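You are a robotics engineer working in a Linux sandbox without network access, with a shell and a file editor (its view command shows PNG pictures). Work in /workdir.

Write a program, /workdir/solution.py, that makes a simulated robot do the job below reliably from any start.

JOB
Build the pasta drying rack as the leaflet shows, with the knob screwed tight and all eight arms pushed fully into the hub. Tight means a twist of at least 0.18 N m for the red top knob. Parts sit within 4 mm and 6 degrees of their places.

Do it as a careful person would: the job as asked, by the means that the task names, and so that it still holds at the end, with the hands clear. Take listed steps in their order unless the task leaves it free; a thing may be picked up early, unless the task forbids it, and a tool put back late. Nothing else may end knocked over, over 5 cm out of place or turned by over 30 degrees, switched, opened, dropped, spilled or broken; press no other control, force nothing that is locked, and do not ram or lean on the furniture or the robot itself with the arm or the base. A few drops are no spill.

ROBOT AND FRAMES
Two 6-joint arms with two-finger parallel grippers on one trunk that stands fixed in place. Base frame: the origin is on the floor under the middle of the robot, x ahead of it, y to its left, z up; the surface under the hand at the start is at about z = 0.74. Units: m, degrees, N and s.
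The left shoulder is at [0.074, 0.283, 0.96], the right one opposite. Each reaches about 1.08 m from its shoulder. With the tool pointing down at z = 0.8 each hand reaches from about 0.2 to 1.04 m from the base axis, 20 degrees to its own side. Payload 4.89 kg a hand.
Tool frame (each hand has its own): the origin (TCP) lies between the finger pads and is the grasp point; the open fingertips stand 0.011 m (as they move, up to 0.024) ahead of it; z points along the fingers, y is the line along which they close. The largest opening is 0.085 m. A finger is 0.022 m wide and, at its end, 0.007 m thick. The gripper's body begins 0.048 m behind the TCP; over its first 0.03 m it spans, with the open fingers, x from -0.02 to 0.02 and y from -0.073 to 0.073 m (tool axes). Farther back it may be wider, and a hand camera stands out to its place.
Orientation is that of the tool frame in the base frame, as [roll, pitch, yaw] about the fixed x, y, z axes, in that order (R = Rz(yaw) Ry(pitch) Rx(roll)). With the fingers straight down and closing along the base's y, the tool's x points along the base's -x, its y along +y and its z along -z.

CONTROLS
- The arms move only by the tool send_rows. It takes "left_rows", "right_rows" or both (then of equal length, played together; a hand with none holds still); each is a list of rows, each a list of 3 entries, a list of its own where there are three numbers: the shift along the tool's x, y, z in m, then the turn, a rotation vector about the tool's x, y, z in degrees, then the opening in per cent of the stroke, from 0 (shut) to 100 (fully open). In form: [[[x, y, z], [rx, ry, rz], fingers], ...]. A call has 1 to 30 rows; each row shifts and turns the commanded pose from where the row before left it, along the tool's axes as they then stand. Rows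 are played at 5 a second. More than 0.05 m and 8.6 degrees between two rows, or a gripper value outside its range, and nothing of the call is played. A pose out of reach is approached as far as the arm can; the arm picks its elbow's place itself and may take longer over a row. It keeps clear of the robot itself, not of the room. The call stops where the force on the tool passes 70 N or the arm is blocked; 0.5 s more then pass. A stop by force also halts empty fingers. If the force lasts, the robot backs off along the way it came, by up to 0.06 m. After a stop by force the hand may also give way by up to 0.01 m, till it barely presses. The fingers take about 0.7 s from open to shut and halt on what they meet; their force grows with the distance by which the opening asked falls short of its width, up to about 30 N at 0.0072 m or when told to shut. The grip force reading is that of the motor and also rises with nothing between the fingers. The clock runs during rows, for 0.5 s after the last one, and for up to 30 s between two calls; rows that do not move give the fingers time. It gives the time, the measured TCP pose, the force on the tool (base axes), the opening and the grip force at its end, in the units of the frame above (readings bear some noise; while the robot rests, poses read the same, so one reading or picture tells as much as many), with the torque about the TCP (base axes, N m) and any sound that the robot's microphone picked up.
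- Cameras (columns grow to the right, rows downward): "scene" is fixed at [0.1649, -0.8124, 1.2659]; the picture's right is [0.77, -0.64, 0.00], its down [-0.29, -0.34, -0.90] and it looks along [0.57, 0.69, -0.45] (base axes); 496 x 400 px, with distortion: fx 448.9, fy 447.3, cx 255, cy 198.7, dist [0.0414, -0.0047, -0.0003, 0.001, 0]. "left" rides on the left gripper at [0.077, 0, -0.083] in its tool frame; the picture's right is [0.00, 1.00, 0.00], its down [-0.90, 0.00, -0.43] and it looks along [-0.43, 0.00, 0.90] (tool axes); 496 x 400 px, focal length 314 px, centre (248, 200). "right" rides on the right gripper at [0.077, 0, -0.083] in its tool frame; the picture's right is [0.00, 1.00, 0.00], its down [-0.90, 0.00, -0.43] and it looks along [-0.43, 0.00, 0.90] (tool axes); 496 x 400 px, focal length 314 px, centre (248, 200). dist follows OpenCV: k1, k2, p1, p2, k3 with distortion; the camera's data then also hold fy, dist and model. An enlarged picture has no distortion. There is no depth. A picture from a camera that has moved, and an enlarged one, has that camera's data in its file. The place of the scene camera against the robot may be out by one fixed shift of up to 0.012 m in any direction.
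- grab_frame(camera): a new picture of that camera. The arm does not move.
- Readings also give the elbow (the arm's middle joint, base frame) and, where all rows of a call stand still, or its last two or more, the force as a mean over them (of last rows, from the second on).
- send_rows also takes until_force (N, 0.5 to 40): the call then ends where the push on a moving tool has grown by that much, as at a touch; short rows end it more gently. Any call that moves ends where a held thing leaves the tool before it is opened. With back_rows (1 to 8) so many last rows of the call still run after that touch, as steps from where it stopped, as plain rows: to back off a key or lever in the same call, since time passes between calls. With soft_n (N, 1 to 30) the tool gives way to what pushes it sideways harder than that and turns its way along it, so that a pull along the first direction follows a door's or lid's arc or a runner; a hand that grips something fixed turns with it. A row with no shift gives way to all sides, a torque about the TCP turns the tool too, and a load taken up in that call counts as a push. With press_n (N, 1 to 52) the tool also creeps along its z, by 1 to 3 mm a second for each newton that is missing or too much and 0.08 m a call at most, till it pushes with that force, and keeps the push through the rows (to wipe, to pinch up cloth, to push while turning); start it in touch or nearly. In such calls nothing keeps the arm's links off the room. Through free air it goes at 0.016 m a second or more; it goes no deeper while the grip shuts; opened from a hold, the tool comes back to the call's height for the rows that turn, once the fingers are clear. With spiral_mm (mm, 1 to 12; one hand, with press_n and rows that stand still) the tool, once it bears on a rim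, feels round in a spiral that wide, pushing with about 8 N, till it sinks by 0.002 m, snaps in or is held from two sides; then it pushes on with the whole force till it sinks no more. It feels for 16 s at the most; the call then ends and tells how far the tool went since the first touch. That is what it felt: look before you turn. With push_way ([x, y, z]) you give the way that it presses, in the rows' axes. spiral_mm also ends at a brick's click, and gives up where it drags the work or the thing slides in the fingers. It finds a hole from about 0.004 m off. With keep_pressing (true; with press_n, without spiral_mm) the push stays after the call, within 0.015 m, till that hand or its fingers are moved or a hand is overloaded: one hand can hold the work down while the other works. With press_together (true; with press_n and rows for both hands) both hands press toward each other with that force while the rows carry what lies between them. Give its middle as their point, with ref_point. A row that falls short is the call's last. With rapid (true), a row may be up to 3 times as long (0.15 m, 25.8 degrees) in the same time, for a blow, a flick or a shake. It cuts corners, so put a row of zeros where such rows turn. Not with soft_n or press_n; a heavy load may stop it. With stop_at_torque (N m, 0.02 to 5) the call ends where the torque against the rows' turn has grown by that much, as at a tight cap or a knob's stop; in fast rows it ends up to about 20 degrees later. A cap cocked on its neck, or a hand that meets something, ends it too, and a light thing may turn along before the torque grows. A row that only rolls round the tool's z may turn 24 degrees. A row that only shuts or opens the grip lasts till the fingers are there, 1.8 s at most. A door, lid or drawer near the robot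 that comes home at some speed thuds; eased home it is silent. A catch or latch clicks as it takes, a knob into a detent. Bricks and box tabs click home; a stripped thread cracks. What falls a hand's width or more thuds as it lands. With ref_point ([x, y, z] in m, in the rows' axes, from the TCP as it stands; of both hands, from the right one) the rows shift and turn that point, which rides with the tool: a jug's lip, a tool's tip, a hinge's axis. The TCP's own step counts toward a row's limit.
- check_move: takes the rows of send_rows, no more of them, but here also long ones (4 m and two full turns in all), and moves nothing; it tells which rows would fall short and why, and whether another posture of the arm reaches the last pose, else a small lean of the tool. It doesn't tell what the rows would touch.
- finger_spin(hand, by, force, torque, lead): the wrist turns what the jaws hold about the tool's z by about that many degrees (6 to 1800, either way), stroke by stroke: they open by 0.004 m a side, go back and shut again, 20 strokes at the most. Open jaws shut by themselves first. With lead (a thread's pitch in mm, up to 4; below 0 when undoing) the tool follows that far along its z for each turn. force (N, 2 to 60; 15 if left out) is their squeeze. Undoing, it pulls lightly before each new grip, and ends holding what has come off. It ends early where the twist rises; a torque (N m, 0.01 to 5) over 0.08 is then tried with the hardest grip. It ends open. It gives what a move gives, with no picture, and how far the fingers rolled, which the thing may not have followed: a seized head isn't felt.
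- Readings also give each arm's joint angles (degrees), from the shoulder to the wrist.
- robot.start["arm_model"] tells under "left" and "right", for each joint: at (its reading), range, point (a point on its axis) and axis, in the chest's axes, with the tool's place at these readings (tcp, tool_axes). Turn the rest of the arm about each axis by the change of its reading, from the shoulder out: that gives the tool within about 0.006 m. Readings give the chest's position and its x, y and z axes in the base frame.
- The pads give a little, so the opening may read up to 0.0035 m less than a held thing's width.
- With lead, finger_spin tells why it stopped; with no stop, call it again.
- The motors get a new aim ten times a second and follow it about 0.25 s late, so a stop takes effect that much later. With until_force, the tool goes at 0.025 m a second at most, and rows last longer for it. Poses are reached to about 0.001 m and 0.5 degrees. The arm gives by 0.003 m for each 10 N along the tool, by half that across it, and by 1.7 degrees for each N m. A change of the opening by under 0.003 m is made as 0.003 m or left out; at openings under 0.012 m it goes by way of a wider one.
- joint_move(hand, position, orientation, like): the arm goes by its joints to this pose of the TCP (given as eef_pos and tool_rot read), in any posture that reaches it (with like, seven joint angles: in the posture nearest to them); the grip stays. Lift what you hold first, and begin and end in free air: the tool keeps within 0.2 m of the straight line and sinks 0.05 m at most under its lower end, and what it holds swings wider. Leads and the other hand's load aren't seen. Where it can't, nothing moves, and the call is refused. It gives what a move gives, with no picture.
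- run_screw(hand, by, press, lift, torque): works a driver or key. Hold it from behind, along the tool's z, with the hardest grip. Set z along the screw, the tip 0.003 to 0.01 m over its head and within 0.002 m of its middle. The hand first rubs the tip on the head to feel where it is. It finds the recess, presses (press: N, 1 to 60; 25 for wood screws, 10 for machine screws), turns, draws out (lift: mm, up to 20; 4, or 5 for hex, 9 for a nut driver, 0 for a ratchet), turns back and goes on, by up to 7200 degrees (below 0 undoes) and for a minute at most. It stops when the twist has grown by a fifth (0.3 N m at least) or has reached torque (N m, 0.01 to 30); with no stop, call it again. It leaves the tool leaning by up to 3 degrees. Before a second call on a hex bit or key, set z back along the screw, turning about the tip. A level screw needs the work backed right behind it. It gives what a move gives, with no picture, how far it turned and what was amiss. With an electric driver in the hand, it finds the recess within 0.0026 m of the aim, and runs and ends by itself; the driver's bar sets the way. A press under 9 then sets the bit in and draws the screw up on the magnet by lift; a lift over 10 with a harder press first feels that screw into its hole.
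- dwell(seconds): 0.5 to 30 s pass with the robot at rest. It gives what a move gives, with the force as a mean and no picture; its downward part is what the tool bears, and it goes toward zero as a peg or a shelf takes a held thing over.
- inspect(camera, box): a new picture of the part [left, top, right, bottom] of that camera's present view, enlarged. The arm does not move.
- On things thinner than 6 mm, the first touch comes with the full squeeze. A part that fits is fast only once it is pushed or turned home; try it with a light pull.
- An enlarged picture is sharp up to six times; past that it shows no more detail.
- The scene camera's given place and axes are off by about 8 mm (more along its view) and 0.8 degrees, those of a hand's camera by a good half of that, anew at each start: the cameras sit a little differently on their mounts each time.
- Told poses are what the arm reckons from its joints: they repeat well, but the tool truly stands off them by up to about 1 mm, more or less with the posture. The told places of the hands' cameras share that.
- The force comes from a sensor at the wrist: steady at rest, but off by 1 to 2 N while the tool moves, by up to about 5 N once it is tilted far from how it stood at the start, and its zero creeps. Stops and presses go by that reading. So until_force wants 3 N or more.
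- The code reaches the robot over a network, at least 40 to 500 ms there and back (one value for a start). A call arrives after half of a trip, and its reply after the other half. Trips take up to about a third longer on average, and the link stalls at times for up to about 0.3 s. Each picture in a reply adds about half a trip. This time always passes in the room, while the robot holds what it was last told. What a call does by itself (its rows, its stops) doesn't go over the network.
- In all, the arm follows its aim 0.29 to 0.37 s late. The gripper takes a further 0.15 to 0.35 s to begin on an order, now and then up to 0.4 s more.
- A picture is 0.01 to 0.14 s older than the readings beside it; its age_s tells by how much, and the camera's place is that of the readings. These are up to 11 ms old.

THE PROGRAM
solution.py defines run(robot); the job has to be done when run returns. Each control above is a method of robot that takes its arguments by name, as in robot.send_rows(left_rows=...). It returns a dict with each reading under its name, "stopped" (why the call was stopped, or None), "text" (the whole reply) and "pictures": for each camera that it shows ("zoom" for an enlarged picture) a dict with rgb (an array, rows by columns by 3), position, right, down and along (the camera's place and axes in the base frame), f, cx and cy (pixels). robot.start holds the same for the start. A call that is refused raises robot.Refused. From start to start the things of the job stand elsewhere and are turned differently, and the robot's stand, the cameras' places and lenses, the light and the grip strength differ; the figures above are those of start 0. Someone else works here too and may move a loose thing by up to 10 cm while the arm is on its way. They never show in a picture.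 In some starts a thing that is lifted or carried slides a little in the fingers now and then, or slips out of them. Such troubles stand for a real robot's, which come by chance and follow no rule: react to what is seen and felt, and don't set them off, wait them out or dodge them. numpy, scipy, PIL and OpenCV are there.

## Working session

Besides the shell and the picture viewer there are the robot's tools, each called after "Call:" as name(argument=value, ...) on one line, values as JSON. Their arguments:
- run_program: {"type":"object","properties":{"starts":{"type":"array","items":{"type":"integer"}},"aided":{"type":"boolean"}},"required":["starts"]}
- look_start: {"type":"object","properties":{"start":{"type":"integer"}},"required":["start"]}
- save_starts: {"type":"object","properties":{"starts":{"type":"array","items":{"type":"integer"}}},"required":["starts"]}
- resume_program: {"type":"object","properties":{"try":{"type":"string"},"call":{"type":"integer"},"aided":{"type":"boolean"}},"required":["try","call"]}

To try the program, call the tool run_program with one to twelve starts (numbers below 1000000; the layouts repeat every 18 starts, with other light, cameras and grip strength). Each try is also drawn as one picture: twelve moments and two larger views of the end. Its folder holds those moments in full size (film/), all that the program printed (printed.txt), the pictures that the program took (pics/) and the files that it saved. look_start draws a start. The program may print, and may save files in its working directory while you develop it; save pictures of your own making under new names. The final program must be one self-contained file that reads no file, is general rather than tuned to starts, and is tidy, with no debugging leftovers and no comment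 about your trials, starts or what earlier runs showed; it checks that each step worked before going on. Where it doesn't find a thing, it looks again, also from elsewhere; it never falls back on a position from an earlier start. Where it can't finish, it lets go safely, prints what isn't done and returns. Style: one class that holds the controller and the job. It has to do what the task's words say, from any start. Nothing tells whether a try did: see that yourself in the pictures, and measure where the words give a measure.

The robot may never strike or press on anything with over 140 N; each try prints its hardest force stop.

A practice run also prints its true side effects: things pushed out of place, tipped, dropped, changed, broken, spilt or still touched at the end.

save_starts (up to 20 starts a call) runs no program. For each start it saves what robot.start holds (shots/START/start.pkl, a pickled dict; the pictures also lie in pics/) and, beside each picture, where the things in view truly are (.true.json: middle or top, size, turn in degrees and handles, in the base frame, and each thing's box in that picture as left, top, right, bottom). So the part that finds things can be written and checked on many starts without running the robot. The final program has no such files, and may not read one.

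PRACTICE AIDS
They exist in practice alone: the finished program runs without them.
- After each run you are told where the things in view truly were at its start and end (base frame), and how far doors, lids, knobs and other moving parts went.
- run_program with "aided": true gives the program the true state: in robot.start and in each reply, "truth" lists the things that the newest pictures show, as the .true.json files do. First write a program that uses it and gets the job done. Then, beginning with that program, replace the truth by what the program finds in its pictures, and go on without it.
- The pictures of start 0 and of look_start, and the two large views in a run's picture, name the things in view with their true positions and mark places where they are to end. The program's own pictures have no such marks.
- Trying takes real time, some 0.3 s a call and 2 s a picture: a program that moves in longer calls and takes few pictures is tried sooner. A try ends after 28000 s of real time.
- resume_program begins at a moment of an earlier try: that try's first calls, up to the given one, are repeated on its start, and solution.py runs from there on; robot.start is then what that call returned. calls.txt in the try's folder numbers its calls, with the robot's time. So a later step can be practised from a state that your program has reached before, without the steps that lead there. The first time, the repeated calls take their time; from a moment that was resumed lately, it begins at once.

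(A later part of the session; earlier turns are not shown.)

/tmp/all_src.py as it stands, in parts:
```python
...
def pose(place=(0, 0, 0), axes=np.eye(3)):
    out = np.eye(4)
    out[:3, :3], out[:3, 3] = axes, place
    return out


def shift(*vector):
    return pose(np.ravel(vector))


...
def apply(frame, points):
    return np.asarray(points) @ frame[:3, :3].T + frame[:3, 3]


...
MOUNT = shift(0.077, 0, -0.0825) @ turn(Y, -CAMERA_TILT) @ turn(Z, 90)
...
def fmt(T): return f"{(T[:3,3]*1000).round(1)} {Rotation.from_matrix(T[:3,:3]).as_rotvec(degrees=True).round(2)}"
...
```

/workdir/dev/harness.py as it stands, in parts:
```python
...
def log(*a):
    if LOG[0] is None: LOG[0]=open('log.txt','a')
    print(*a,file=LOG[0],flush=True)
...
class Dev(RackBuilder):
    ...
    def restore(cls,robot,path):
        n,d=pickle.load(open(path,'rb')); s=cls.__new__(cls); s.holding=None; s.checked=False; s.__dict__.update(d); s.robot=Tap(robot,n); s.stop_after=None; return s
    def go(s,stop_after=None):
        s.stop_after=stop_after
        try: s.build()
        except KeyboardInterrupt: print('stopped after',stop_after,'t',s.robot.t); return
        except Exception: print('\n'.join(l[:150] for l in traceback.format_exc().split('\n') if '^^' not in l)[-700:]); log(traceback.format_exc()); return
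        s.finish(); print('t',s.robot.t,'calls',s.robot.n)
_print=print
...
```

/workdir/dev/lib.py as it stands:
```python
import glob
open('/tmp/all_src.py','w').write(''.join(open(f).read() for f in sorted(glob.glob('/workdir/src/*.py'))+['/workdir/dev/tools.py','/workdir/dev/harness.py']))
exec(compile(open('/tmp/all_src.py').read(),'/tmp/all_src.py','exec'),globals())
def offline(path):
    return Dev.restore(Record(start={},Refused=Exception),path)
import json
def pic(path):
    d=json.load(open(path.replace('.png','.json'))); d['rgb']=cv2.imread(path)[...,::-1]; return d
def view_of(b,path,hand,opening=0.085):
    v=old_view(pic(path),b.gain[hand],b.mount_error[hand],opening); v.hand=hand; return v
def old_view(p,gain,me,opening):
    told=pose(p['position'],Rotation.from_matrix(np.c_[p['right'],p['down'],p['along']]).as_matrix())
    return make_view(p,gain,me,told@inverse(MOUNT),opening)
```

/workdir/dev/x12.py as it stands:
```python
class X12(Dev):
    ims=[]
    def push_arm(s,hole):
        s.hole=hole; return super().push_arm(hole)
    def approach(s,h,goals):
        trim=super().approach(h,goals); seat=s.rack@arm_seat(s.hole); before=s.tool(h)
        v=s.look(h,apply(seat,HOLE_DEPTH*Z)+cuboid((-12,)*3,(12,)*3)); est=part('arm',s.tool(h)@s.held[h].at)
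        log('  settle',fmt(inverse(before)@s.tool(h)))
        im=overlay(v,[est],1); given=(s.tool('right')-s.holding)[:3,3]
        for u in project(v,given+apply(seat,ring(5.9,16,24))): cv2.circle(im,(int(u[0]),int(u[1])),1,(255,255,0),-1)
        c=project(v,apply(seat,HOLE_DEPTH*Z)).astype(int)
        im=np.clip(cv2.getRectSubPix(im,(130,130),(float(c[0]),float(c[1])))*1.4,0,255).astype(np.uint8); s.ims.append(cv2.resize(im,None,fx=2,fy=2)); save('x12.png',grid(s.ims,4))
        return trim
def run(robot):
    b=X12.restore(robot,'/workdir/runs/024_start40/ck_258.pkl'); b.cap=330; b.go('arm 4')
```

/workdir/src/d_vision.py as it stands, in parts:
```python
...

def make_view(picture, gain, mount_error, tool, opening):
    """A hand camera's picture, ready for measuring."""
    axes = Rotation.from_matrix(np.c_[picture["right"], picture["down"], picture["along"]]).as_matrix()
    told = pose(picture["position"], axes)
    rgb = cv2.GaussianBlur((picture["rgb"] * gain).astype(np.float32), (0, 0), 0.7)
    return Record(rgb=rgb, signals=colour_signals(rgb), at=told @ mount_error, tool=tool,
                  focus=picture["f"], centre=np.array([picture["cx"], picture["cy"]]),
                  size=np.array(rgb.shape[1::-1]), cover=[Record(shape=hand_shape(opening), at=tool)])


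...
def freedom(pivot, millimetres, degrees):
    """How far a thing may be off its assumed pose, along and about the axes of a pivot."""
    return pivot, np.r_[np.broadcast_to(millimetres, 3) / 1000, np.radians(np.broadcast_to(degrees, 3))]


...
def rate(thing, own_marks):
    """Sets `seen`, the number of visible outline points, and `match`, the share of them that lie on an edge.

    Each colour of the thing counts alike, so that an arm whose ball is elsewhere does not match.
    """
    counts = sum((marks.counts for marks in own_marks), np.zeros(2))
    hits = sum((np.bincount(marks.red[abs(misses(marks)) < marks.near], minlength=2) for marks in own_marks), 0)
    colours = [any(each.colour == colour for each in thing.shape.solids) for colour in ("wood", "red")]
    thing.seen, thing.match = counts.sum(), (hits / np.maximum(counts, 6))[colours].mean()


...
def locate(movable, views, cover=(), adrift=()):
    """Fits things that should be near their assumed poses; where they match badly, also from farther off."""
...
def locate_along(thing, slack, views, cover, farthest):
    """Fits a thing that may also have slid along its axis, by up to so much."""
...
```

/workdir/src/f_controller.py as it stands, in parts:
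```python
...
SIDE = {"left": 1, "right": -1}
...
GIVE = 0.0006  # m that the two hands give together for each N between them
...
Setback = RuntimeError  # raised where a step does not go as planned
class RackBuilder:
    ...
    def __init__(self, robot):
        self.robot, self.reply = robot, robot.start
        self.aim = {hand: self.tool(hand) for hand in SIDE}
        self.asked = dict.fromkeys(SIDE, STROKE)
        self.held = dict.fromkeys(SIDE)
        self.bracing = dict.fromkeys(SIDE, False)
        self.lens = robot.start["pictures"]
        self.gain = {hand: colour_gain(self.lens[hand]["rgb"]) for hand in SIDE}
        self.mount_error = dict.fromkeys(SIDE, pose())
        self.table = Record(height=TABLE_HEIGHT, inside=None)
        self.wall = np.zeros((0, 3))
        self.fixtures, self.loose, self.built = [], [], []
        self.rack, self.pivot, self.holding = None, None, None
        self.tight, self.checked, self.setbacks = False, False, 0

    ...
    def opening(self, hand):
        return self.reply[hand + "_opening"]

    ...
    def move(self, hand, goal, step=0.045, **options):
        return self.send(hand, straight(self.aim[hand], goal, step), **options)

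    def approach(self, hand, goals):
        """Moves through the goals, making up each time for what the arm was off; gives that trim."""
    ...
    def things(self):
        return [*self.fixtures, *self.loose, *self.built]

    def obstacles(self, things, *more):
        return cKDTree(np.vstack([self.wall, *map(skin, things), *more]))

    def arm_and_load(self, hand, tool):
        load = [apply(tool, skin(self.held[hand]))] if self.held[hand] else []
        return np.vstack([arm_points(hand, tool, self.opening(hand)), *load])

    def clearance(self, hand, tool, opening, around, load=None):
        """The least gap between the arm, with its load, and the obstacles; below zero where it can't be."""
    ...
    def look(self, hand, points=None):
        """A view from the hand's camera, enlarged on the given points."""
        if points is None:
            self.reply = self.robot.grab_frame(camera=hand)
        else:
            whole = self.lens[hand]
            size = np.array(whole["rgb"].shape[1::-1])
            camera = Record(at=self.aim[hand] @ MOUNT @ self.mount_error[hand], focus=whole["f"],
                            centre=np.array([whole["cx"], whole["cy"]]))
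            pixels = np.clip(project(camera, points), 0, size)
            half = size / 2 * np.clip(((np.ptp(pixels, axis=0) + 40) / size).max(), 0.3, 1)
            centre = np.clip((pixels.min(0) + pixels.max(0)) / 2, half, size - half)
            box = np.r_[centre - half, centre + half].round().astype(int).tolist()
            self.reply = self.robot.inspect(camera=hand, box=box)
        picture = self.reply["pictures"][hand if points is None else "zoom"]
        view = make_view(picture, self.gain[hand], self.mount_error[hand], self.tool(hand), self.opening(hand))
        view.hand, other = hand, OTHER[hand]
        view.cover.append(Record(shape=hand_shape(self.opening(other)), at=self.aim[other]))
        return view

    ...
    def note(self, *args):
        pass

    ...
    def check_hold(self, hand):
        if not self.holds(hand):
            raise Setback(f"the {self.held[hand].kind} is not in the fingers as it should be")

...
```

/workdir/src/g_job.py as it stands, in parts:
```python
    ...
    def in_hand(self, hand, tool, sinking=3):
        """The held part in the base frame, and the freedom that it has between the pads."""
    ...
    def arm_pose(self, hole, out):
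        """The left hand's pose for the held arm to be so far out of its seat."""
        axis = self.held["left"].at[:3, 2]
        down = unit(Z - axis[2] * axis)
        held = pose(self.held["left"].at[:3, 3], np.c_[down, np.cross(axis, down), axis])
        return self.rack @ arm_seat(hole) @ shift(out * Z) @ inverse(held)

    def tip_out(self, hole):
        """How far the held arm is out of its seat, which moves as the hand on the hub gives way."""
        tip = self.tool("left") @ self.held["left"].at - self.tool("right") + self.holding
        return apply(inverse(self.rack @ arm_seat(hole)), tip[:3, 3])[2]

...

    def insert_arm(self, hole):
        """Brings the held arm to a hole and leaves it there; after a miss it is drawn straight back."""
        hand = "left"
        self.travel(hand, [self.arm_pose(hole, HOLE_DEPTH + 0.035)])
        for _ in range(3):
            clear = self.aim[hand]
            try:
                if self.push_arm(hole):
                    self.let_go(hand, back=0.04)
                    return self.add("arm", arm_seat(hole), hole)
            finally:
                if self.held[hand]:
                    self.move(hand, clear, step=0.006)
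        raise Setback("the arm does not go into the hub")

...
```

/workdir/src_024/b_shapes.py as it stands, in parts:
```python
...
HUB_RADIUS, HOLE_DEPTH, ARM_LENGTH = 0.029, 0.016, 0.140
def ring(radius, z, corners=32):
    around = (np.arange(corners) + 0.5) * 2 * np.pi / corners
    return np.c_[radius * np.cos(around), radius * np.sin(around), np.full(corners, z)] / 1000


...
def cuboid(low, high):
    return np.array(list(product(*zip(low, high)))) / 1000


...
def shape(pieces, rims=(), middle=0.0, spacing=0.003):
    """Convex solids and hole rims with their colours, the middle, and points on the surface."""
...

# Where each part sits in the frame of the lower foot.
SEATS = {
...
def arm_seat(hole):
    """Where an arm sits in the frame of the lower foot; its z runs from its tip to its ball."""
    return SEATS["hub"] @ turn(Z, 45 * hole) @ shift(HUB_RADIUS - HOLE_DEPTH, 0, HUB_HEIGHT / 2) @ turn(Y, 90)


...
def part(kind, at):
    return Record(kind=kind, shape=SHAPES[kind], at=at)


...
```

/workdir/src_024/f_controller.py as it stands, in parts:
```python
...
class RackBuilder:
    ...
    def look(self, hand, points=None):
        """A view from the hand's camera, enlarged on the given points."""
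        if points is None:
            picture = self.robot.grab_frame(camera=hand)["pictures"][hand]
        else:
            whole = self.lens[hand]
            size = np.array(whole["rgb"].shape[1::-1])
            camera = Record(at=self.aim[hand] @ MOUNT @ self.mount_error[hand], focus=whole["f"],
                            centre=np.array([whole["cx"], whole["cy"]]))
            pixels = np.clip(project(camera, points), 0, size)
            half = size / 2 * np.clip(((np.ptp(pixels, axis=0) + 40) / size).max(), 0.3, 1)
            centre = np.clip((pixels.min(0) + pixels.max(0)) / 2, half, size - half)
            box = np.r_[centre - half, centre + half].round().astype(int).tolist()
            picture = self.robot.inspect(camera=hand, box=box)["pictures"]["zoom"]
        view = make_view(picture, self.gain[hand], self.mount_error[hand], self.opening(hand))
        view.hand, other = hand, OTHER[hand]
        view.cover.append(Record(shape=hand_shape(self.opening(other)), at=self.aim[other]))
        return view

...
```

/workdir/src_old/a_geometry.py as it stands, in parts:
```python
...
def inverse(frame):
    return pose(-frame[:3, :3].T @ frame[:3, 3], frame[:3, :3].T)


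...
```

Call:
resume_program(try="024_start40", call=258, aided=true)

```text
start 40: the program ran to its end; ended at 649 s after 3 calls; force stops 0; side effects: none; picture: runs/028_start40/film.png
truly, at the start (base frame, m): lower rack foot middle [0.804, -0.04, 0.754], turned -156.0 degrees; upper rack foot middle [0.716, -0.256, 0.754], turned 98.0 degrees; turned rack post middle [0.932, -0.026, 0.757], turned 2.0 degrees; red rack hub middle [0.68, -0.42, 0.754], turned -122.0 degrees; wooden collar middle [0.97, -0.365, 0.746], turned -86.0 degrees; drying arm middle [0.716, 0.403, 0.746], turned 138.0 degrees; drying arm middle [0.57, 0.115, 0.746], turned 80.0 degrees; drying arm middle [0.828, 0.1, 0.746], turned -179.0 degrees; drying arm middle [0.78, 0.216, 0.746], turned -80.0 degrees; drying arm middle [0.574, 0.024, 0.746], turned -178.0 degrees; drying arm middle [0.692, 0.119, 0.751], turned -98.0 degrees; drying arm middle [0.559, -0.148, 0.746], turned 47.0 degrees; drying arm middle [0.608, -0.052, 0.746], turned 4.0 degrees; red top knob middle [0.659, -0.558, 0.755], turned -21.0 degrees
truly, at the end (base frame, m): lower rack foot middle [0.719, -0.181, 0.754], turned -154.0 degrees; upper rack foot middle [0.719, -0.181, 0.754], turned -153.0 degrees; turned rack post middle [0.719, -0.181, 0.881], turned 24.0 degrees; red rack hub middle [0.719, -0.181, 0.982], turned 25.0 degrees; wooden collar middle [0.719, -0.181, 1.002], turned 14.0 degrees; drying arm middle [0.845, 0.22, 0.746], turned 98.0 degrees; drying arm middle [0.57, 0.115, 0.746], turned 80.0 degrees; drying arm middle [0.828, 0.1, 0.746], turned -179.0 degrees; drying arm middle [0.78, 0.216, 0.746], turned -80.0 degrees; drying arm middle [0.574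, 0.024, 0.746], turned -178.0 degrees; drying arm middle [0.664, 0.077, 0.746], turned -179.0 degrees; drying arm middle [0.575, 0.31, 0.746], turned -93.0 degrees; drying arm middle [0.754, 0.023, 0.746], turned 24.0 degrees; red top knob middle [0.719, -0.181, 1.023], turned 75.0 degrees; leaflet middle [1.043, -0.039, 0.873], turned -89.0 degrees
Traceback (most recent call last):
  File "solution.py", line 1946, in go
    try: s.build()
  File "solution.py", line 1832, in build
    step(*arguments)
  File "solution.py", line 1767, in fit_arm
    self.present(hole)
  File "solution.py", line 1668, in present
    if not self.measure(hub, [self.look("right", skin(hub))]):
  File "solution.py", line 1083, in look
    view = make_view(picture, self.gain[hand], self.mount_error[hand], self.tool(hand), self.opening(hand))
  File "solution.py", line 932, in tool
    axes = Rotation.from_euler("xyz", self.reply[hand + "_tool_rot"], degrees=True).as_matrix()
KeyError: 'right_tool_rot'
```

```bash
cd /workdir && python3 - <<'E'
def sub(path,old,new):
    s=open(path).read()
    assert s.count(old)==1,(path,old[:60],s.count(old))
    open(path,'w').write(s.replace(old,new))
p='src/d_vision.py'
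sub(p,'''def make_view(picture, gain, mount_error, tool, opening):
    """A hand camera's picture, ready for measuring."""
    axes = Rotation.from_matrix(np.c_[picture["right"], picture["down"], picture["along"]]).as_matrix()
    told = pose(picture["position"], axes)
''','''def told_pose(picture):
    axes = np.c_[picture["right"], picture["down"], picture["along"]]
    return pose(picture["position"], Rotation.from_matrix(axes).as_matrix())


def make_view(picture, gain, mount, mount_error, opening):
    """A hand camera's picture, ready for measuring."""
    told = told_pose(picture)
    tool = told @ inverse(mount)
''')
p='src/f_controller.py'
sub(p,'''            self.reply = self.robot.grab_frame(camera=hand)
''','''            picture = self.robot.grab_frame(camera=hand)["pictures"][hand]
''')
sub(p,'''            self.reply = self.robot.inspect(camera=hand, box=box)
        picture = self.reply["pictures"][hand if points is None else "zoom"]
        view = make_view(picture, self.gain[hand], self.mount_error[hand], self.tool(hand), self.opening(hand))
''','''            picture = self.robot.inspect(camera=hand, box=box)["pictures"]["zoom"]
        view = make_view(picture, self.gain[hand], self.mount[hand], self.mount_error[hand], self.opening(hand))
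''')
sub(p,'self.aim[hand] @ MOUNT @ self.mount_error[hand]','self.aim[hand] @ self.mount[hand] @ self.mount_error[hand]')
sub(p,'''        self.mount_error = dict.fromkeys(SIDE, pose())
        self.table =''','''        self.mount = {hand: inverse(self.tool(hand)) @ told_pose(self.lens[hand]) for hand in SIDE}
        self.mount_error = dict.fromkeys(SIDE, pose())
        self.table =''')
s=open('dev/lib.py').read(); s=s[:s.index('def old_view')]+"def old_view(p,gain,me,opening): return make_view(p,gain,MOUNT,me,opening)\n"; open('dev/lib.py','w').write(s)
s=open('dev/harness.py').read()
s=s.replace("s.stop_after=None; return s\n","""s.stop_after=None
        if 'mount' not in d: s.mount={h:inverse(s.tool(h))@told_pose(s.robot.grab_frame(camera=h)['pictures'][h]) if robot.start else MOUNT for h in SIDE}
        return s
    def look(s,h,points=None):
        v=super().look(h,points); d=inverse(s.tool(h))@v.tool
        log('    look',h,fmt(d)); return v
""")
open('dev/harness.py','w').write(s)
E
dev/mk.sh dev/x12.py
```

```text
1979 solution.py
```

Call:
resume_program(try="024_start40", call=258, aided=true)

```text
start 40: the program ran to its end; ended at 817 s after 130 calls; force stops 0; side effects: pr hub is still touched; picture: runs/029_start40/film.png
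truly, at the start (base frame, m): lower rack foot middle [0.804, -0.04, 0.754], turned -156.0 degrees; upper rack foot middle [0.716, -0.256, 0.754], turned 98.0 degrees; turned rack post middle [0.932, -0.026, 0.757], turned 2.0 degrees; red rack hub middle [0.68, -0.42, 0.754], turned -122.0 degrees; wooden collar middle [0.97, -0.365, 0.746], turned -86.0 degrees; drying arm middle [0.716, 0.403, 0.746], turned 138.0 degrees; drying arm middle [0.57, 0.115, 0.746], turned 80.0 degrees; drying arm middle [0.828, 0.1, 0.746], turned -179.0 degrees; drying arm middle [0.78, 0.216, 0.746], turned -80.0 degrees; drying arm middle [0.574, 0.024, 0.746], turned -178.0 degrees; drying arm middle [0.692, 0.119, 0.751], turned -98.0 degrees; drying arm middle [0.559, -0.148, 0.746], turned 47.0 degrees; drying arm middle [0.608, -0.052, 0.746], turned 4.0 degrees; red top knob middle [0.659, -0.558, 0.755], turned -21.0 degrees
truly, at the end (base frame, m): lower rack foot middle [0.716, -0.18, 0.754], turned 47.0 degrees; upper rack foot middle [0.716, -0.18, 0.754], turned 47.0 degrees; turned rack post middle [0.718, -0.18, 0.882], turned -134.0 degrees; red rack hub middle [0.721, -0.18, 0.982], turned -135.0 degrees; wooden collar middle [0.721, -0.18, 1.002], turned -146.0 degrees; drying arm middle [0.845, 0.22, 0.746], turned 98.0 degrees; drying arm middle [0.57, 0.115, 0.746], turned 80.0 degrees; drying arm middle [0.72, -0.096, 0.982], turned 91.0 degrees; drying arm middle [0.78, 0.216, 0.746], turned -80.0 degrees; drying arm middle [0.804, -0.18, 0.979], turned 0.0 degrees; drying arm middle [0.779, -0.12, 0.98], turned 46.0 degrees; drying arm middle [0.575, 0.31, 0.746], turned -93.0 degrees; drying arm middle [0.78, -0.239, 0.98], turned -45.0 degrees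; red top knob middle [0.722, -0.18, 1.024], turned -83.0 degrees; leaflet middle [1.043, -0.039, 0.873], turned -89.0 degrees
stopped after arm 4 t 816.9
```

```bash
cd /workdir; grep -E "^  \[|PRINT|FREE|look|settle" runs/029_start40/log.txt | grep -vE "confirm|on_rack|stock" | cut -c1-110 | head -90
```

```text
    look right [-0.5 -0.  -0. ] [0.02 0.02 0.07]
  [263] measure right hub:1.00/268.0 err[ 0.6 -0.2 -0.5]
    look left [ 0.4 -0.1  0.5] [ 0.01 -0.03  0.05]
  [269] measure left hub:0.97/214.0 err[-0.4  1.2 -0. ]
    look left [-0.4  0.1  0.2] [-0.06 -0.05  0.04]
    look left [-0.4  0.2  0.6] [ 0.02 -0.01  0.07]
    look left [ 0.3 -0.1  0.5] [-0.07 -0.03  0.05]
  [278] held left arm:0.79/169.0 err[-0.3 -0.4 -1.4]
  [279] trim  [-1.2 -1.7 -1.6] [0.4 0.3 0.4]
  [280] trim  [ 0.1 -0.   0.2] [-0.1  0.1 -0. ]
  [281] trim  [-0.2  0.3  0.2] [ 0.2 -0.3 -0.1]
    look left [0.2 0.2 0.5] [-0.01 -0.08  0.11]
  settle [0. 0. 0.] [ 0. -0. -0.]
  [283] pushed  4.5 [ 0.1 23.4 -3. ]
    look left [0.4 0.4 0.6] [ 0.01 -0.07  0.11]
  [285] held left arm:0.81/191.0 err[-0.6  0.2  0.6]
  [285] out  15.0 [ 0.7  5.7 -2.8]
    look left [0.2 0.  0.5] [-0.02 -0.02  0.06]
  [287] held left arm:0.76/193.0 err[-1.   0.7  0.1]
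  [288] trim  [-1.6 -1.2 -1.4] [0. 0. 0.]
  [289] trim  [0.  0.1 0.2] [0. 0. 0.]
  [290] trim  [0.  0.  0.6] [0. 0. 0.]
    look left [0.2 0.2 0.3] [-0.07 -0.06  0.12]
  settle [ 0. -0.  0.] [-0.  0. -0.]
  [292] pushed  4.4 [-1.7 23.8  2.4]
    look left [0.1 0.  0.1] [-0.08 -0.07  0.06]
  [294] held left arm:0.80/208.0 err[-0.5  0.  -0. ]
  [294] out  15.1 [ 0.7  4.5 -1.3]
    look left [ 0.2 -0.   0.2] [-0.   -0.06  0.08]
  [296] held left arm:0.73/207.0 err[-0.8  0.6 -0.6]
  [297] trim  [-1.6 -0.8 -0.4] [0.2 0.3 0.3]
  [298] trim  [ 0.2 -0.  -0.2] [-0.2 -0.  -0.2]
  [299] trim  [ 0.7 -0.  -0.1] [-0.2 -0.  -0.2]
    look left [ 0.2 -0.2  0.3] [-0.01 -0.07  0.13]
  settle [0. 0. 0.] [0. 0. 0.]
  [301] pushed  -0.2 [-1.8 18.4  3.5]
    look left [ 0.2 -0.   0.2] [-0.01 -0.05  0.07]
  [303] held left arm:0.74/185.0 err[-0.5  0.4 -0.2]
  [303] out  -0.4 [0.  2.1 1.3]
    look left [ 0.1 -0.1  0.6] [-0.06 -0.01  0.03]
  [307] measure left hub:0.98/87.0 err[-1.2  0.3 -0.4]
  [307] arm left arm:0.70/184.0 err[ 0.2 -0.9 -1.6]
  [307] judge  arm:0.70/184.0 err[ 0.2 -0.9 -1.6] -0.2
  [307] done  push in arm 1
    look left [ 0.2 -0.1  0.3] [-0.04 -0.    0.04]
  [314] measure left hub:0.93/214.0 err[-0.9  0.3 -0. ]
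    look left [0.2 0.4 0.5] [-0.02 -0.08  0.14]
    look left [0.1 0.7 0.3] [-0.01 -0.05  0.07]
    look left [ 0.1 -0.   0.4] [-0.05 -0.05  0.01]
  [323] held left arm:0.78/176.0 err[-1.  -0.3 -0. ]
  [324] trim  [-0.2 -0.4 -0.4] [0.  0.  0.1]
  [325] trim  [-0.1  0.9  0.1] [0.  0.  0.1]
  [326] trim  [ 0.3 -0.2  0. ] [0.  0.  0.1]
    look left [ 0.1 -0.1  0.5] [-0.03  0.    0.09]
  settle [ 0. -0.  0.] [-0. -0.  0.]
  [328] pushed  -1.4 [-1.4 15.8 -0.4]
    look left [ 0.2 -0.1  0.2] [ 0.   -0.08  0.1 ]
  [330] held left arm:0.75/158.0 err[-0.5  0.4 -0. ]
  [330] out  -0.2 [-0.7  3.4 -1.8]
    look left [ 0.2 -0.1  0.4] [ 0.01 -0.01  0.08]
  [334] measure left hub:0.92/89.0 err[-0.7  0.5  0.2]
  [334] arm left arm:0.77/187.0 err[-0.1  1.  -0.9]
  [334] judge  arm:0.77/187.0 err[-0.1  1.  -0.9] 0.5
  [334] done  push in arm 2
    look left [ 0.3 -0.1  0.3] [ 0.01 -0.01  0.09]
  [341] measure left hub:0.88/214.0 err[-0.2  0.8  0.6]
    look left [0.  0.6 0.4] [-0.03 -0.03  0.14]
    look left [0.3 1.  0.9] [-0.06 -0.06  0.1 ]
    look left [0.1 0.3 0.4] [-0.02 -0.    0.08]
  [350] held left arm:0.81/167.0 err[-0.9  0.2 -0.6]
  [351] trim  [-0.7 -0.4  0.1] [-0.   0.1 -0.1]
  [352] trim  [ 0.5  0.2 -0.4] [-0.   0.1 -0.1]
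  [353] trim  [-0.1 -0.5  0.1] [0.1 0.1 0.4]
    look left [ 0.2 -0.   0.5] [ 0.   -0.08  0.08]
  settle [0. 0. 0.] [-0. -0. -0.]
  [355] pushed  -0.6 [-0.2 17.8  1. ]
    look left [ 0.1 -0.1  0.1] [-0.02 -0.04  0.07]
  [357] held left arm:0.82/147.0 err[-1.  -0.6 -0.2]
  [357] out  -1.0 [ 0.8  2.7 -2.2]
    look left [0.1 0.2 0.3] [-0.01 -0.07  0.09]
  [361] measure left hub:0.87/90.0 err[-0.2  0.7  0.4]
  [361] arm left arm:0.87/184.0 err[-0.3 -1.  -2.4]
  [361] judge  arm:0.87/184.0 err[-0.3 -1.  -2.4] -0.7
  [361] done  push in arm 3
    look left [0.2 0.1 0.4] [-0.01 -0.08  0.08]
  [368] measure left hub:0.90/200.0 err[-0.4  0.9  1. ]
    look left [0.  0.6 0.1] [-0.06 -0.05  0.13]
    look left [0.1 0.6 0.4] [ 0.02 -0.01  0.08]
    look left [0.1 0.4 0.3] [-0.01 -0.02  0.11]
  [377] held left arm:0.81/167.0 err[-0.1  0.3 -0.6]
```

View /workdir/runs/029_start40/x12.png

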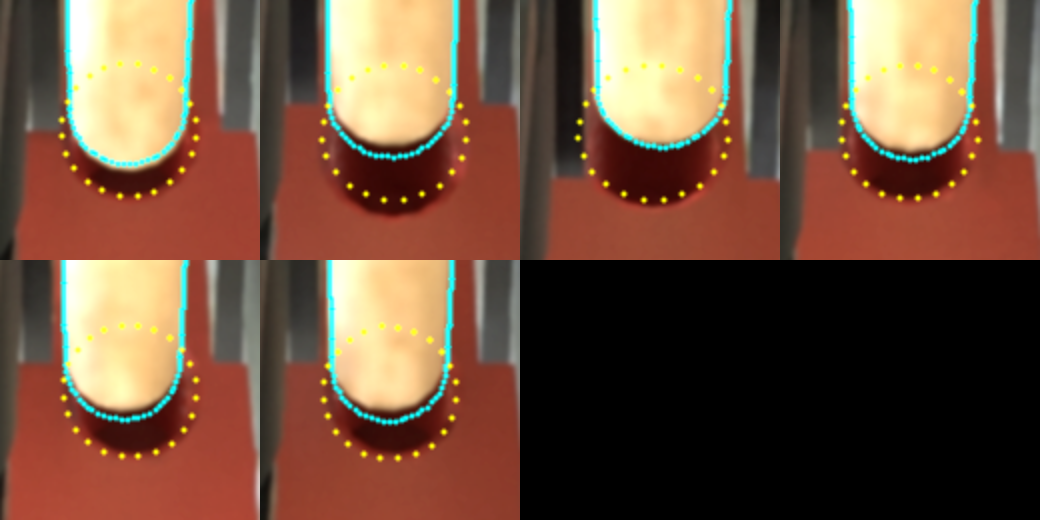

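```bash
cd /workdir && python3 - <<'E'
def sub(path,old,new):
    s=open(path).read()
    assert s.count(old)==1,(path,old[:60],s.count(old))
    open(path,'w').write(s.replace(old,new))
p='src/g_job.py'
s=open(p).read()
a=s.index('    def tip_out('); b=s.index('    def insert_arm(')
s=s[:a]+'''    def seat_now(self, hole):
        """Where an arm's seat is, now that the hand on the hub has given way."""
        return shift((self.tool("right") - self.holding)[:3, 3]) @ self.rack @ arm_seat(hole)

    def tip_out(self, hole):
        """How far the held arm is out of its seat."""
        return (inverse(self.seat_now(hole)) @ self.tool("left") @ self.held["left"].at)[2, 3]

    def pushing(self, hole):
        """The force with which the left hand pushes toward a hole."""
        return self.reply["left_wrist_force"] @ self.seat_now(hole)[:3, 2]

    def see_held_arm(self):
        """Measures how the arm lies in the left hand's fingers."""
        view = self.look("left")
        self.check_hold("left")
        thing, slack = self.in_hand("left", view.tool, sinking=0.15)
        locate_along(thing, slack, [view], self.things(), 0.025)
        self.note("held", view, thing)
        if thing.match < 0.55:
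            raise Setback("the arm does not lie well in the fingers")
        self.held["left"].at = inverse(view.tool) @ thing.at

    def feel_tip(self, hole):
        """Rests the held arm's tip on the hub just under a hole, where one picture tells how far apart they are."""
        hand, held, under = "left", self.held["left"], shift(-0.005 * Z)
        self.move(hand, under @ self.arm_pose(hole, HOLE_DEPTH + 0.008), step=0.012)
        idle = self.pushing(hole)
        for gap in np.arange(-0.003, -0.014, -0.002):
            self.move(hand, under @ self.arm_pose(hole, HOLE_DEPTH + gap), step=0.003)
            if self.pushing(hole) > idle + 3:
                break
        else:
            raise Setback("the arm does not meet the hub")
        slid, seat = HOLE_DEPTH - self.tip_out(hole), self.seat_now(hole)
        view = self.look(hand, apply(seat, cuboid((-12, -12, 4), (16, 12, 28))))
        arm, mouth = part("arm", view.tool @ held.at @ shift(slid * Z)), Record(kind="hole", shape=MOUTH, at=seat)
        locate([(arm, freedom(arm.at, (3, 3, 0.01), (1, 0.3, 0.01))), (mouth, freedom(seat, (1.5, 1.5, 0.01), 0.01))],
               [view])
        self.note("tip", view, arm, mouth, slid, (arm.at - view.tool @ held.at)[:3, 3], (mouth.at - seat)[:3, 3])
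        self.move(hand, under @ self.arm_pose(hole, HOLE_DEPTH + 0.008), step=0.006)
        if arm.match > 0.25:
            held.at = inverse(view.tool) @ shift((seat - mouth.at)[:3, 3] * (mouth.match > 0.35)) @ arm.at

    def push_arm(self, hole):
        """Pushes the held arm into a hole, against the give of both hands; says whether it went in."""
        hand = "left"
        self.see_held_arm()
        around = self.obstacles(self.built, self.arm_and_load("right", self.aim["right"]))
        if self.clearance(hand, self.arm_pose(hole, 0), self.opening(hand), around) < 0.005:
            raise Setback("the arm has slid too far in the fingers")
        self.feel_tip(hole)
        trim = self.approach(hand, [self.arm_pose(hole, HOLE_DEPTH + gap) for gap in (0.006, 0.003)])
        self.move(hand, self.arm_pose(hole, HOLE_DEPTH - 10 * GIVE) @ trim, step=0.002)
        self.note("entered", None, self.tip_out(hole), self.reply["left_wrist_force"])
        if self.tip_out(hole) > HOLE_DEPTH - 0.0013:
            return False
        self.move(hand, self.arm_pose(hole, -20 * GIVE) @ trim, step=0.002)
        self.note("pushed", None, self.tip_out(hole), self.reply["left_wrist_force"])
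        self.move(hand, self.arm_pose(hole, (self.pushing(hole) - 22) * GIVE) @ trim, step=0.004)
        self.see_held_arm()
        self.note("out", None, self.tip_out(hole), self.reply["left_wrist_force"])
        return self.tip_out(hole) < HOLE_DEPTH - 0.005

'''+s[b:]
open(p,'w').write(s)
sub('src/b_shapes.py','''# Where each part sits''','''# The rim of a hole in the hub, in the frame of the arm that it takes.
MOUTH = Record(solids=[], rims=[(ring(5.8, 1000 * HOLE_DEPTH), Z, "red")], middle=HOLE_DEPTH * Z)

# Where each part sits''')
sub('src/d_vision.py','''    colours = [any(each.colour == colour for each in thing.shape.solids) for colour in ("wood", "red")]
    thing.seen, thing.match = counts.sum(), (hits / np.maximum(counts, 6))[colours].mean()
''','''    colours = [each.colour for each in thing.shape.solids] + [colour for _, _, colour in thing.shape.rims]
    thing.seen, thing.match = int(counts.sum()), (hits / np.maximum(counts, 6))[np.isin(("wood", "red"), colours)].mean()
''')
E
ls runs/026_start40/*arm.jpg; python3 dev/mont.py 3 1 $(ls runs/026_start40/*arm.jpg runs/029_start40/*arm.jpg | head -6); grep -h " arm left" runs/026_start40/log.txt runs/029_start40/log.txt
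```

```text
runs/026_start40/v317_2arm.jpg
runs/026_start40/v634_1arm.jpg
runs/026_start40/v767_9arm.jpg
  [317] arm left arm:0.44/191.0 err[0.6 1.7 2.1]
  [634] arm left arm:0.79/188.0 err[-0.2  1.3  0.1]
  [767] arm left arm:0.45/189.0 err[0.2 2.5 2.7]
  [307] arm left arm:0.70/184.0 err[ 0.2 -0.9 -1.6]
  [334] arm left arm:0.77/187.0 err[-0.1  1.  -0.9]
  [361] arm left arm:0.87/184.0 err[-0.3 -1.  -2.4]
  [388] arm left arm:0.82/184.0 err[-0.5 -0.4 -0.6]
```

View /workdir/m.png

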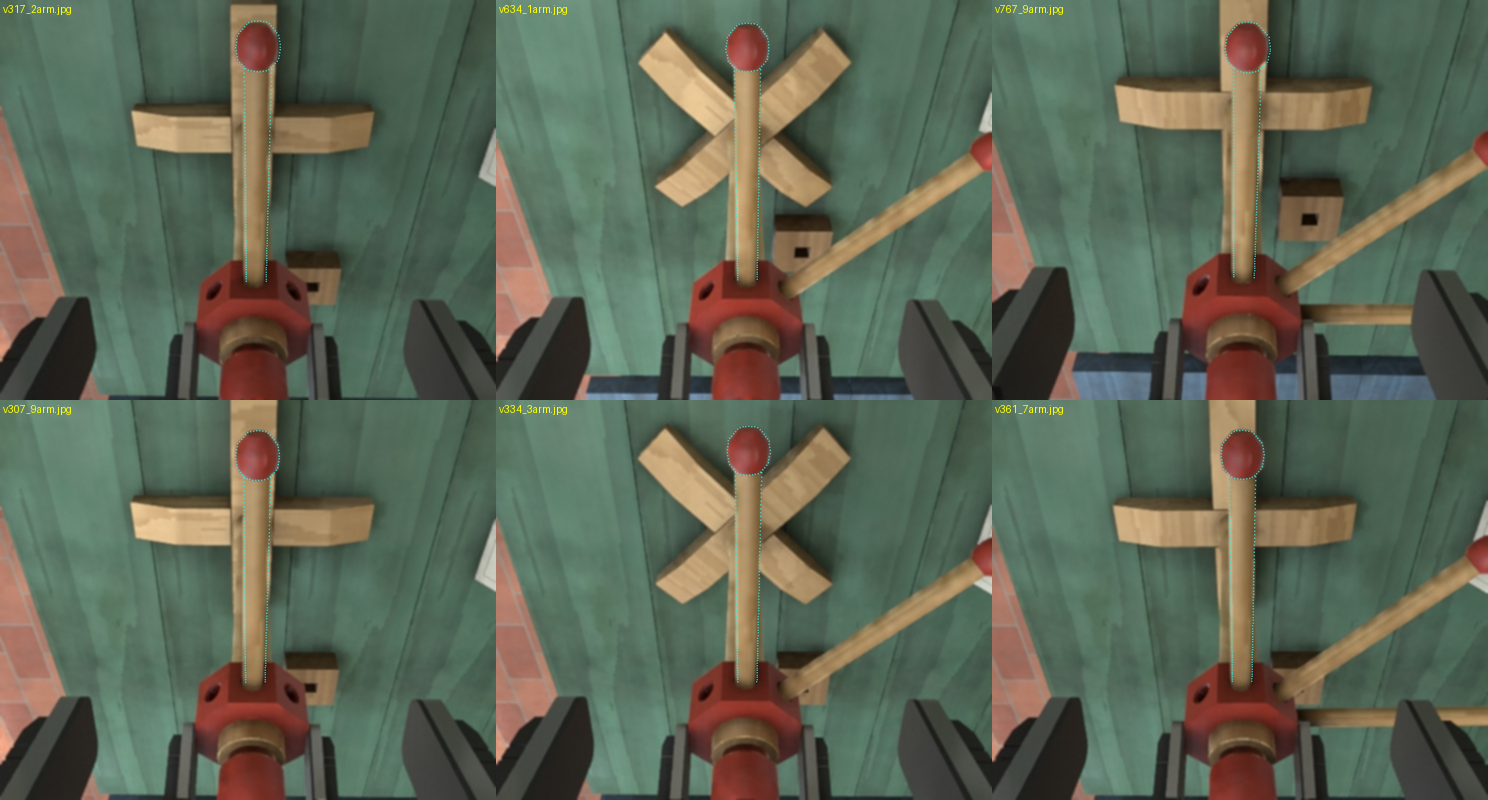

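```bash
cd /workdir && wc -l src/* dev/*.py && cat src/a_geometry.py src/b_shapes.py
```

```text
    75 src/a_geometry.py
   136 src/b_shapes.py
   147 src/c_robot.py
   219 src/d_vision.py
   207 src/e_search.py
   108 src/e_take.py
   504 src/f_controller.py
   497 src/g_job.py
     2 dev/_res.py
    40 dev/base0.py
    13 dev/base1.py
    26 dev/cal0.py
    16 dev/e1.py
    38 dev/e2.py
    28 dev/e3.py
     9 dev/e4.py
     2 dev/full.py
    65 dev/geo0.py
    18 dev/geo1.py
    70 dev/harness.py
    27 dev/kin.py
    11 dev/lib.py
    70 dev/mock.py
    16 dev/mont.py
    20 dev/ortho0.py
     7 dev/sum.py
    20 dev/t_mount.py
    38 dev/t_search.py
    32 dev/tools.py
    68 dev/vis0.py
    10 dev/x1.py
    39 dev/x10.py
    34 dev/x11.py
    15 dev/x12.py
    16 dev/x2.py
    17 dev/x3.py
    36 dev/x4.py
    25 dev/x5.py
    29 dev/x6.py
    26 dev/x7.py
    14 dev/x8.py
    21 dev/x9.py
  2811 total
"""Builds the pasta drying rack: feet, post, hub, collar, knob and eight arms."""
from functools import cache
from itertools import chain, product
from types import SimpleNamespace as Record

import cv2
import numpy as np
from numpy.linalg import inv as inverse
from scipy import ndimage
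from scipy.spatial import ConvexHull, cKDTree
from scipy.spatial.transform import Rotation

X, Y, Z = np.eye(3)


# ---------------------------------------------------------------- poses (4 x 4 matrices)

def pose(place=(0, 0, 0), axes=np.eye(3)):
    out = np.eye(4)
    out[:3, :3], out[:3, 3] = axes, place
    return out


def shift(*vector):
    return pose(np.ravel(vector))


def turn(axis, degrees):
    return pose(axes=Rotation.from_rotvec(np.radians(degrees) * np.asarray(axis)).as_matrix())


def twist(vector):
    """The pose of a shift (m) and a rotation vector (radians)."""
    return pose(vector[:3], cv2.Rodrigues(np.asarray(vector[3:], float))[0])


def apply(frame, points):
    return np.asarray(points) @ frame[:3, :3].T + frame[:3, 3]


def length(vectors):
    return np.linalg.norm(vectors, axis=-1)


def unit(vector):
    return np.asarray(vector) / max(length(vector), 1e-12)


def heading(vector):
    return np.degrees(np.arctan2(vector[1], vector[0]))


def angle(a, b):
    return np.degrees(np.arccos(np.clip(unit(a) @ unit(b), -1, 1)))


def rotation_vector(start, end):
    """The turn from one pose to another, in degrees about the axes of the first."""
    return Rotation.from_matrix(start[:3, :3].T @ end[:3, :3]).as_rotvec(degrees=True)


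def swing(start, end):
    """The least turn that takes one direction to another."""
    return turn(unit(np.cross(start, end)), angle(start, end))


def about(centre, motion):
    return shift(centre) @ motion @ shift(-np.asarray(centre))


def tool_down(place, yaw=0.0, tilt=0.0):
    """A tool pose with the fingers down; a positive tilt swings them to the camera's side."""
    return shift(place) @ turn(Z, yaw) @ turn(Y, 180 + tilt)


# ---------------------------------------------------------------- the parts

FOOT_HEIGHT, POST_BODY, HUB_HEIGHT, COLLAR_HEIGHT = 0.028, 0.200, 0.028, 0.012
THREAD_LENGTH, THREAD_PITCH_MM = 0.0073, 1.25
HUB_RADIUS, HOLE_DEPTH, ARM_LENGTH = 0.029, 0.016, 0.140


def ring(radius, z, corners=32):
    around = (np.arange(corners) + 0.5) * 2 * np.pi / corners
    return np.c_[radius * np.cos(around), radius * np.sin(around), np.full(corners, z)] / 1000


def polygon(width, z, corners):
    return ring(width / 2 / np.cos(np.pi / corners), z, corners)


def turned(*profile):
    """A convex solid turned about z, from (z, radius) pairs in mm."""
    return np.vstack([ring(radius, z) for z, radius in profile])


def prism(corners, *profile):
    """A convex prism along z, from (z, width across the flats) pairs in mm."""
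    return np.vstack([polygon(width, z, corners) for z, width in profile])


def plank(*profile):
    """A convex piece of a foot, from (x, z) pairs in mm."""
    return np.array([(x, y, z) for x, z in profile for y in (-18, 18)]) / 1000


def cuboid(low, high):
    return np.array(list(product(*zip(low, high)))) / 1000


def solid(corners, colour):
    planes = np.unique(ConvexHull(corners).equations.round(6), axis=0)
    return Record(corners=corners, planes=planes, colour=colour, middle=corners.mean(0),
                  radius=length(corners - corners.mean(0)).max())


def shape(pieces, rims=(), middle=0.0, spacing=0.003):
    """Convex solids and hole rims with their colours, the middle, and points on the surface."""
    solids, skin = [solid(*piece) for piece in pieces], []
    for each in solids:
        low, high = each.corners.min(0) - 0.002, each.corners.max(0) + 0.002
        grid = np.stack(np.meshgrid(*map(np.arange, low, high, [spacing] * 3)), -1).reshape(-1, 3)
        outside = grid @ each.planes[:, :3].T + each.planes[:, 3]
        gap, face = outside.max(1), outside.argmax(1)
        near = abs(gap) < 0.6 * spacing
        skin.append(grid[near] - gap[near, None] * each.planes[face[near], :3])
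    return Record(solids=solids, rims=rims, middle=middle * Z, skin=np.vstack(skin))


def foot(notch_up):
    outer = [(110, 0), (110, 16.4), (70.7, 28)]
    if notch_up:
        half = plank((18.2, 0), *outer, (19.6, 28), (18.2, 26.6))
    else:
        half = plank((18.2, 1.4), (19.6, 0), *outer, (18.2, 28))
    low = 0 if notch_up else 14
    bridge = plank((-18.2, low), (18.2, low), (18.2, low + 14), (-18.2, low + 14))
    rims = [(polygon(16.3, low + 14, 4), Z, "wood"), (polygon(16.3, low, 4), -Z, "wood")]
    return shape([(half, "wood"), (half * (-1, 1, 1), "wood"), (bridge, "wood")], rims, 0.014)


SHAPES = {
    "lower foot": foot(notch_up=True),
    "upper foot": foot(notch_up=False),
    "post": shape([(prism(4, (-26.7, 12.6), (-24.8, 16), (0, 16)), "wood"),
                   (turned((0, 17), (9, 17), (20, 12)), "wood"),
                   (turned((20, 12), (29.3, 14.6), (39.7, 12)), "wood"),
                   (turned((39.7, 12), (174.5, 12)), "wood"),
                   (turned((174.5, 12), (187.6, 17), (200, 17)), "wood"),
                   (prism(4, (200, 12), (223.7, 12), (226.2, 8)), "wood"),
                   (turned((226.2, 3.8), (252, 3.8)), "steel")], middle=0.105),
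    "hub": shape([(prism(8, (0, 58), (28, 58)), "red")],
                 [(polygon(12.35, 28, 4), Z, "red"), (polygon(12.35, 0, 4), -Z, "red")], 0.014),
    "collar": shape([(turned((0, 16.6), (0.4, 17), (11.6, 17), (12, 16.6)), "wood")],
                    [(ring(4.4, 12), Z, "wood"), (ring(4.4, 0), -Z, "wood")], 0.006),
    "knob": shape([(turned((0, 12), (3.7, 12)), "red"),
                   (turned((3.7, 12), (6.9, 16), (22.7, 16), (28.8, 12), (30.3, 4)), "red")],
                  [(ring(4, 0), -Z, "red")], 0.015),
    "arm": shape([(turned((0, 3.7), (2.1, 5), (125, 5)), "wood"),
                  (turned((125, 5), (128, 7.4), (132, 8), (136, 7.4), (140, 4)), "red")], middle=0.070),
    "tray": shape([(cuboid((-130, -40, 0), (130, 40, 4)), "wood"),
                   (cuboid((-130, -40, 4), (130, -30, 20)), "wood"),
                   (cuboid((-130, 30, 4), (130, 40, 20)), "wood")], middle=0.010),
    "block": shape([(prism(4, (0, 60), (30, 60)), "wood")], middle=0.015),
}

# The rim of a hole in the hub, in the frame of the arm that it takes.
MOUTH = Record(solids=[], rims=[(ring(5.8, 1000 * HOLE_DEPTH), Z, "red")], middle=HOLE_DEPTH * Z)

# Where each part sits in the frame of the lower foot.
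SEATS = {
    "lower foot": pose(),
    "upper foot": turn(Z, 90),
    "post": shift(FOOT_HEIGHT * Z),
    "hub": shift((FOOT_HEIGHT + POST_BODY) * Z),
    "collar": shift((FOOT_HEIGHT + POST_BODY + HUB_HEIGHT) * Z),
    "knob": shift((FOOT_HEIGHT + POST_BODY + HUB_HEIGHT + COLLAR_HEIGHT) * Z),
}


def arm_seat(hole):
    """Where an arm sits in the frame of the lower foot; its z runs from its tip to its ball."""
    return SEATS["hub"] @ turn(Z, 45 * hole) @ shift(HUB_RADIUS - HOLE_DEPTH, 0, HUB_HEIGHT / 2) @ turn(Y, 90)


def joined(placed):
    """One shape out of (kind, pose) pairs."""
    placed = [(SHAPES[kind], at) for kind, at in placed]
    return Record(
        solids=[solid(apply(at, s.corners), s.colour) for each, at in placed for s in each.solids],
        rims=[(apply(at, rim), at[:3, :3] @ out, colour) for each, at in placed for rim, out, colour in each.rims],
        middle=apply(placed[0][1], placed[0][0].middle),
        skin=np.vstack([apply(at, each.skin) for each, at in placed]))


def part(kind, at):
    return Record(kind=kind, shape=SHAPES[kind], at=at)


def middle(thing):
    return apply(thing.at, thing.shape.middle)


def skin(thing):
    return apply(thing.at, thing.shape.skin)


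def without(things, *left_out):
    return [thing for thing in things if not any(thing is each for each in left_out)]
```

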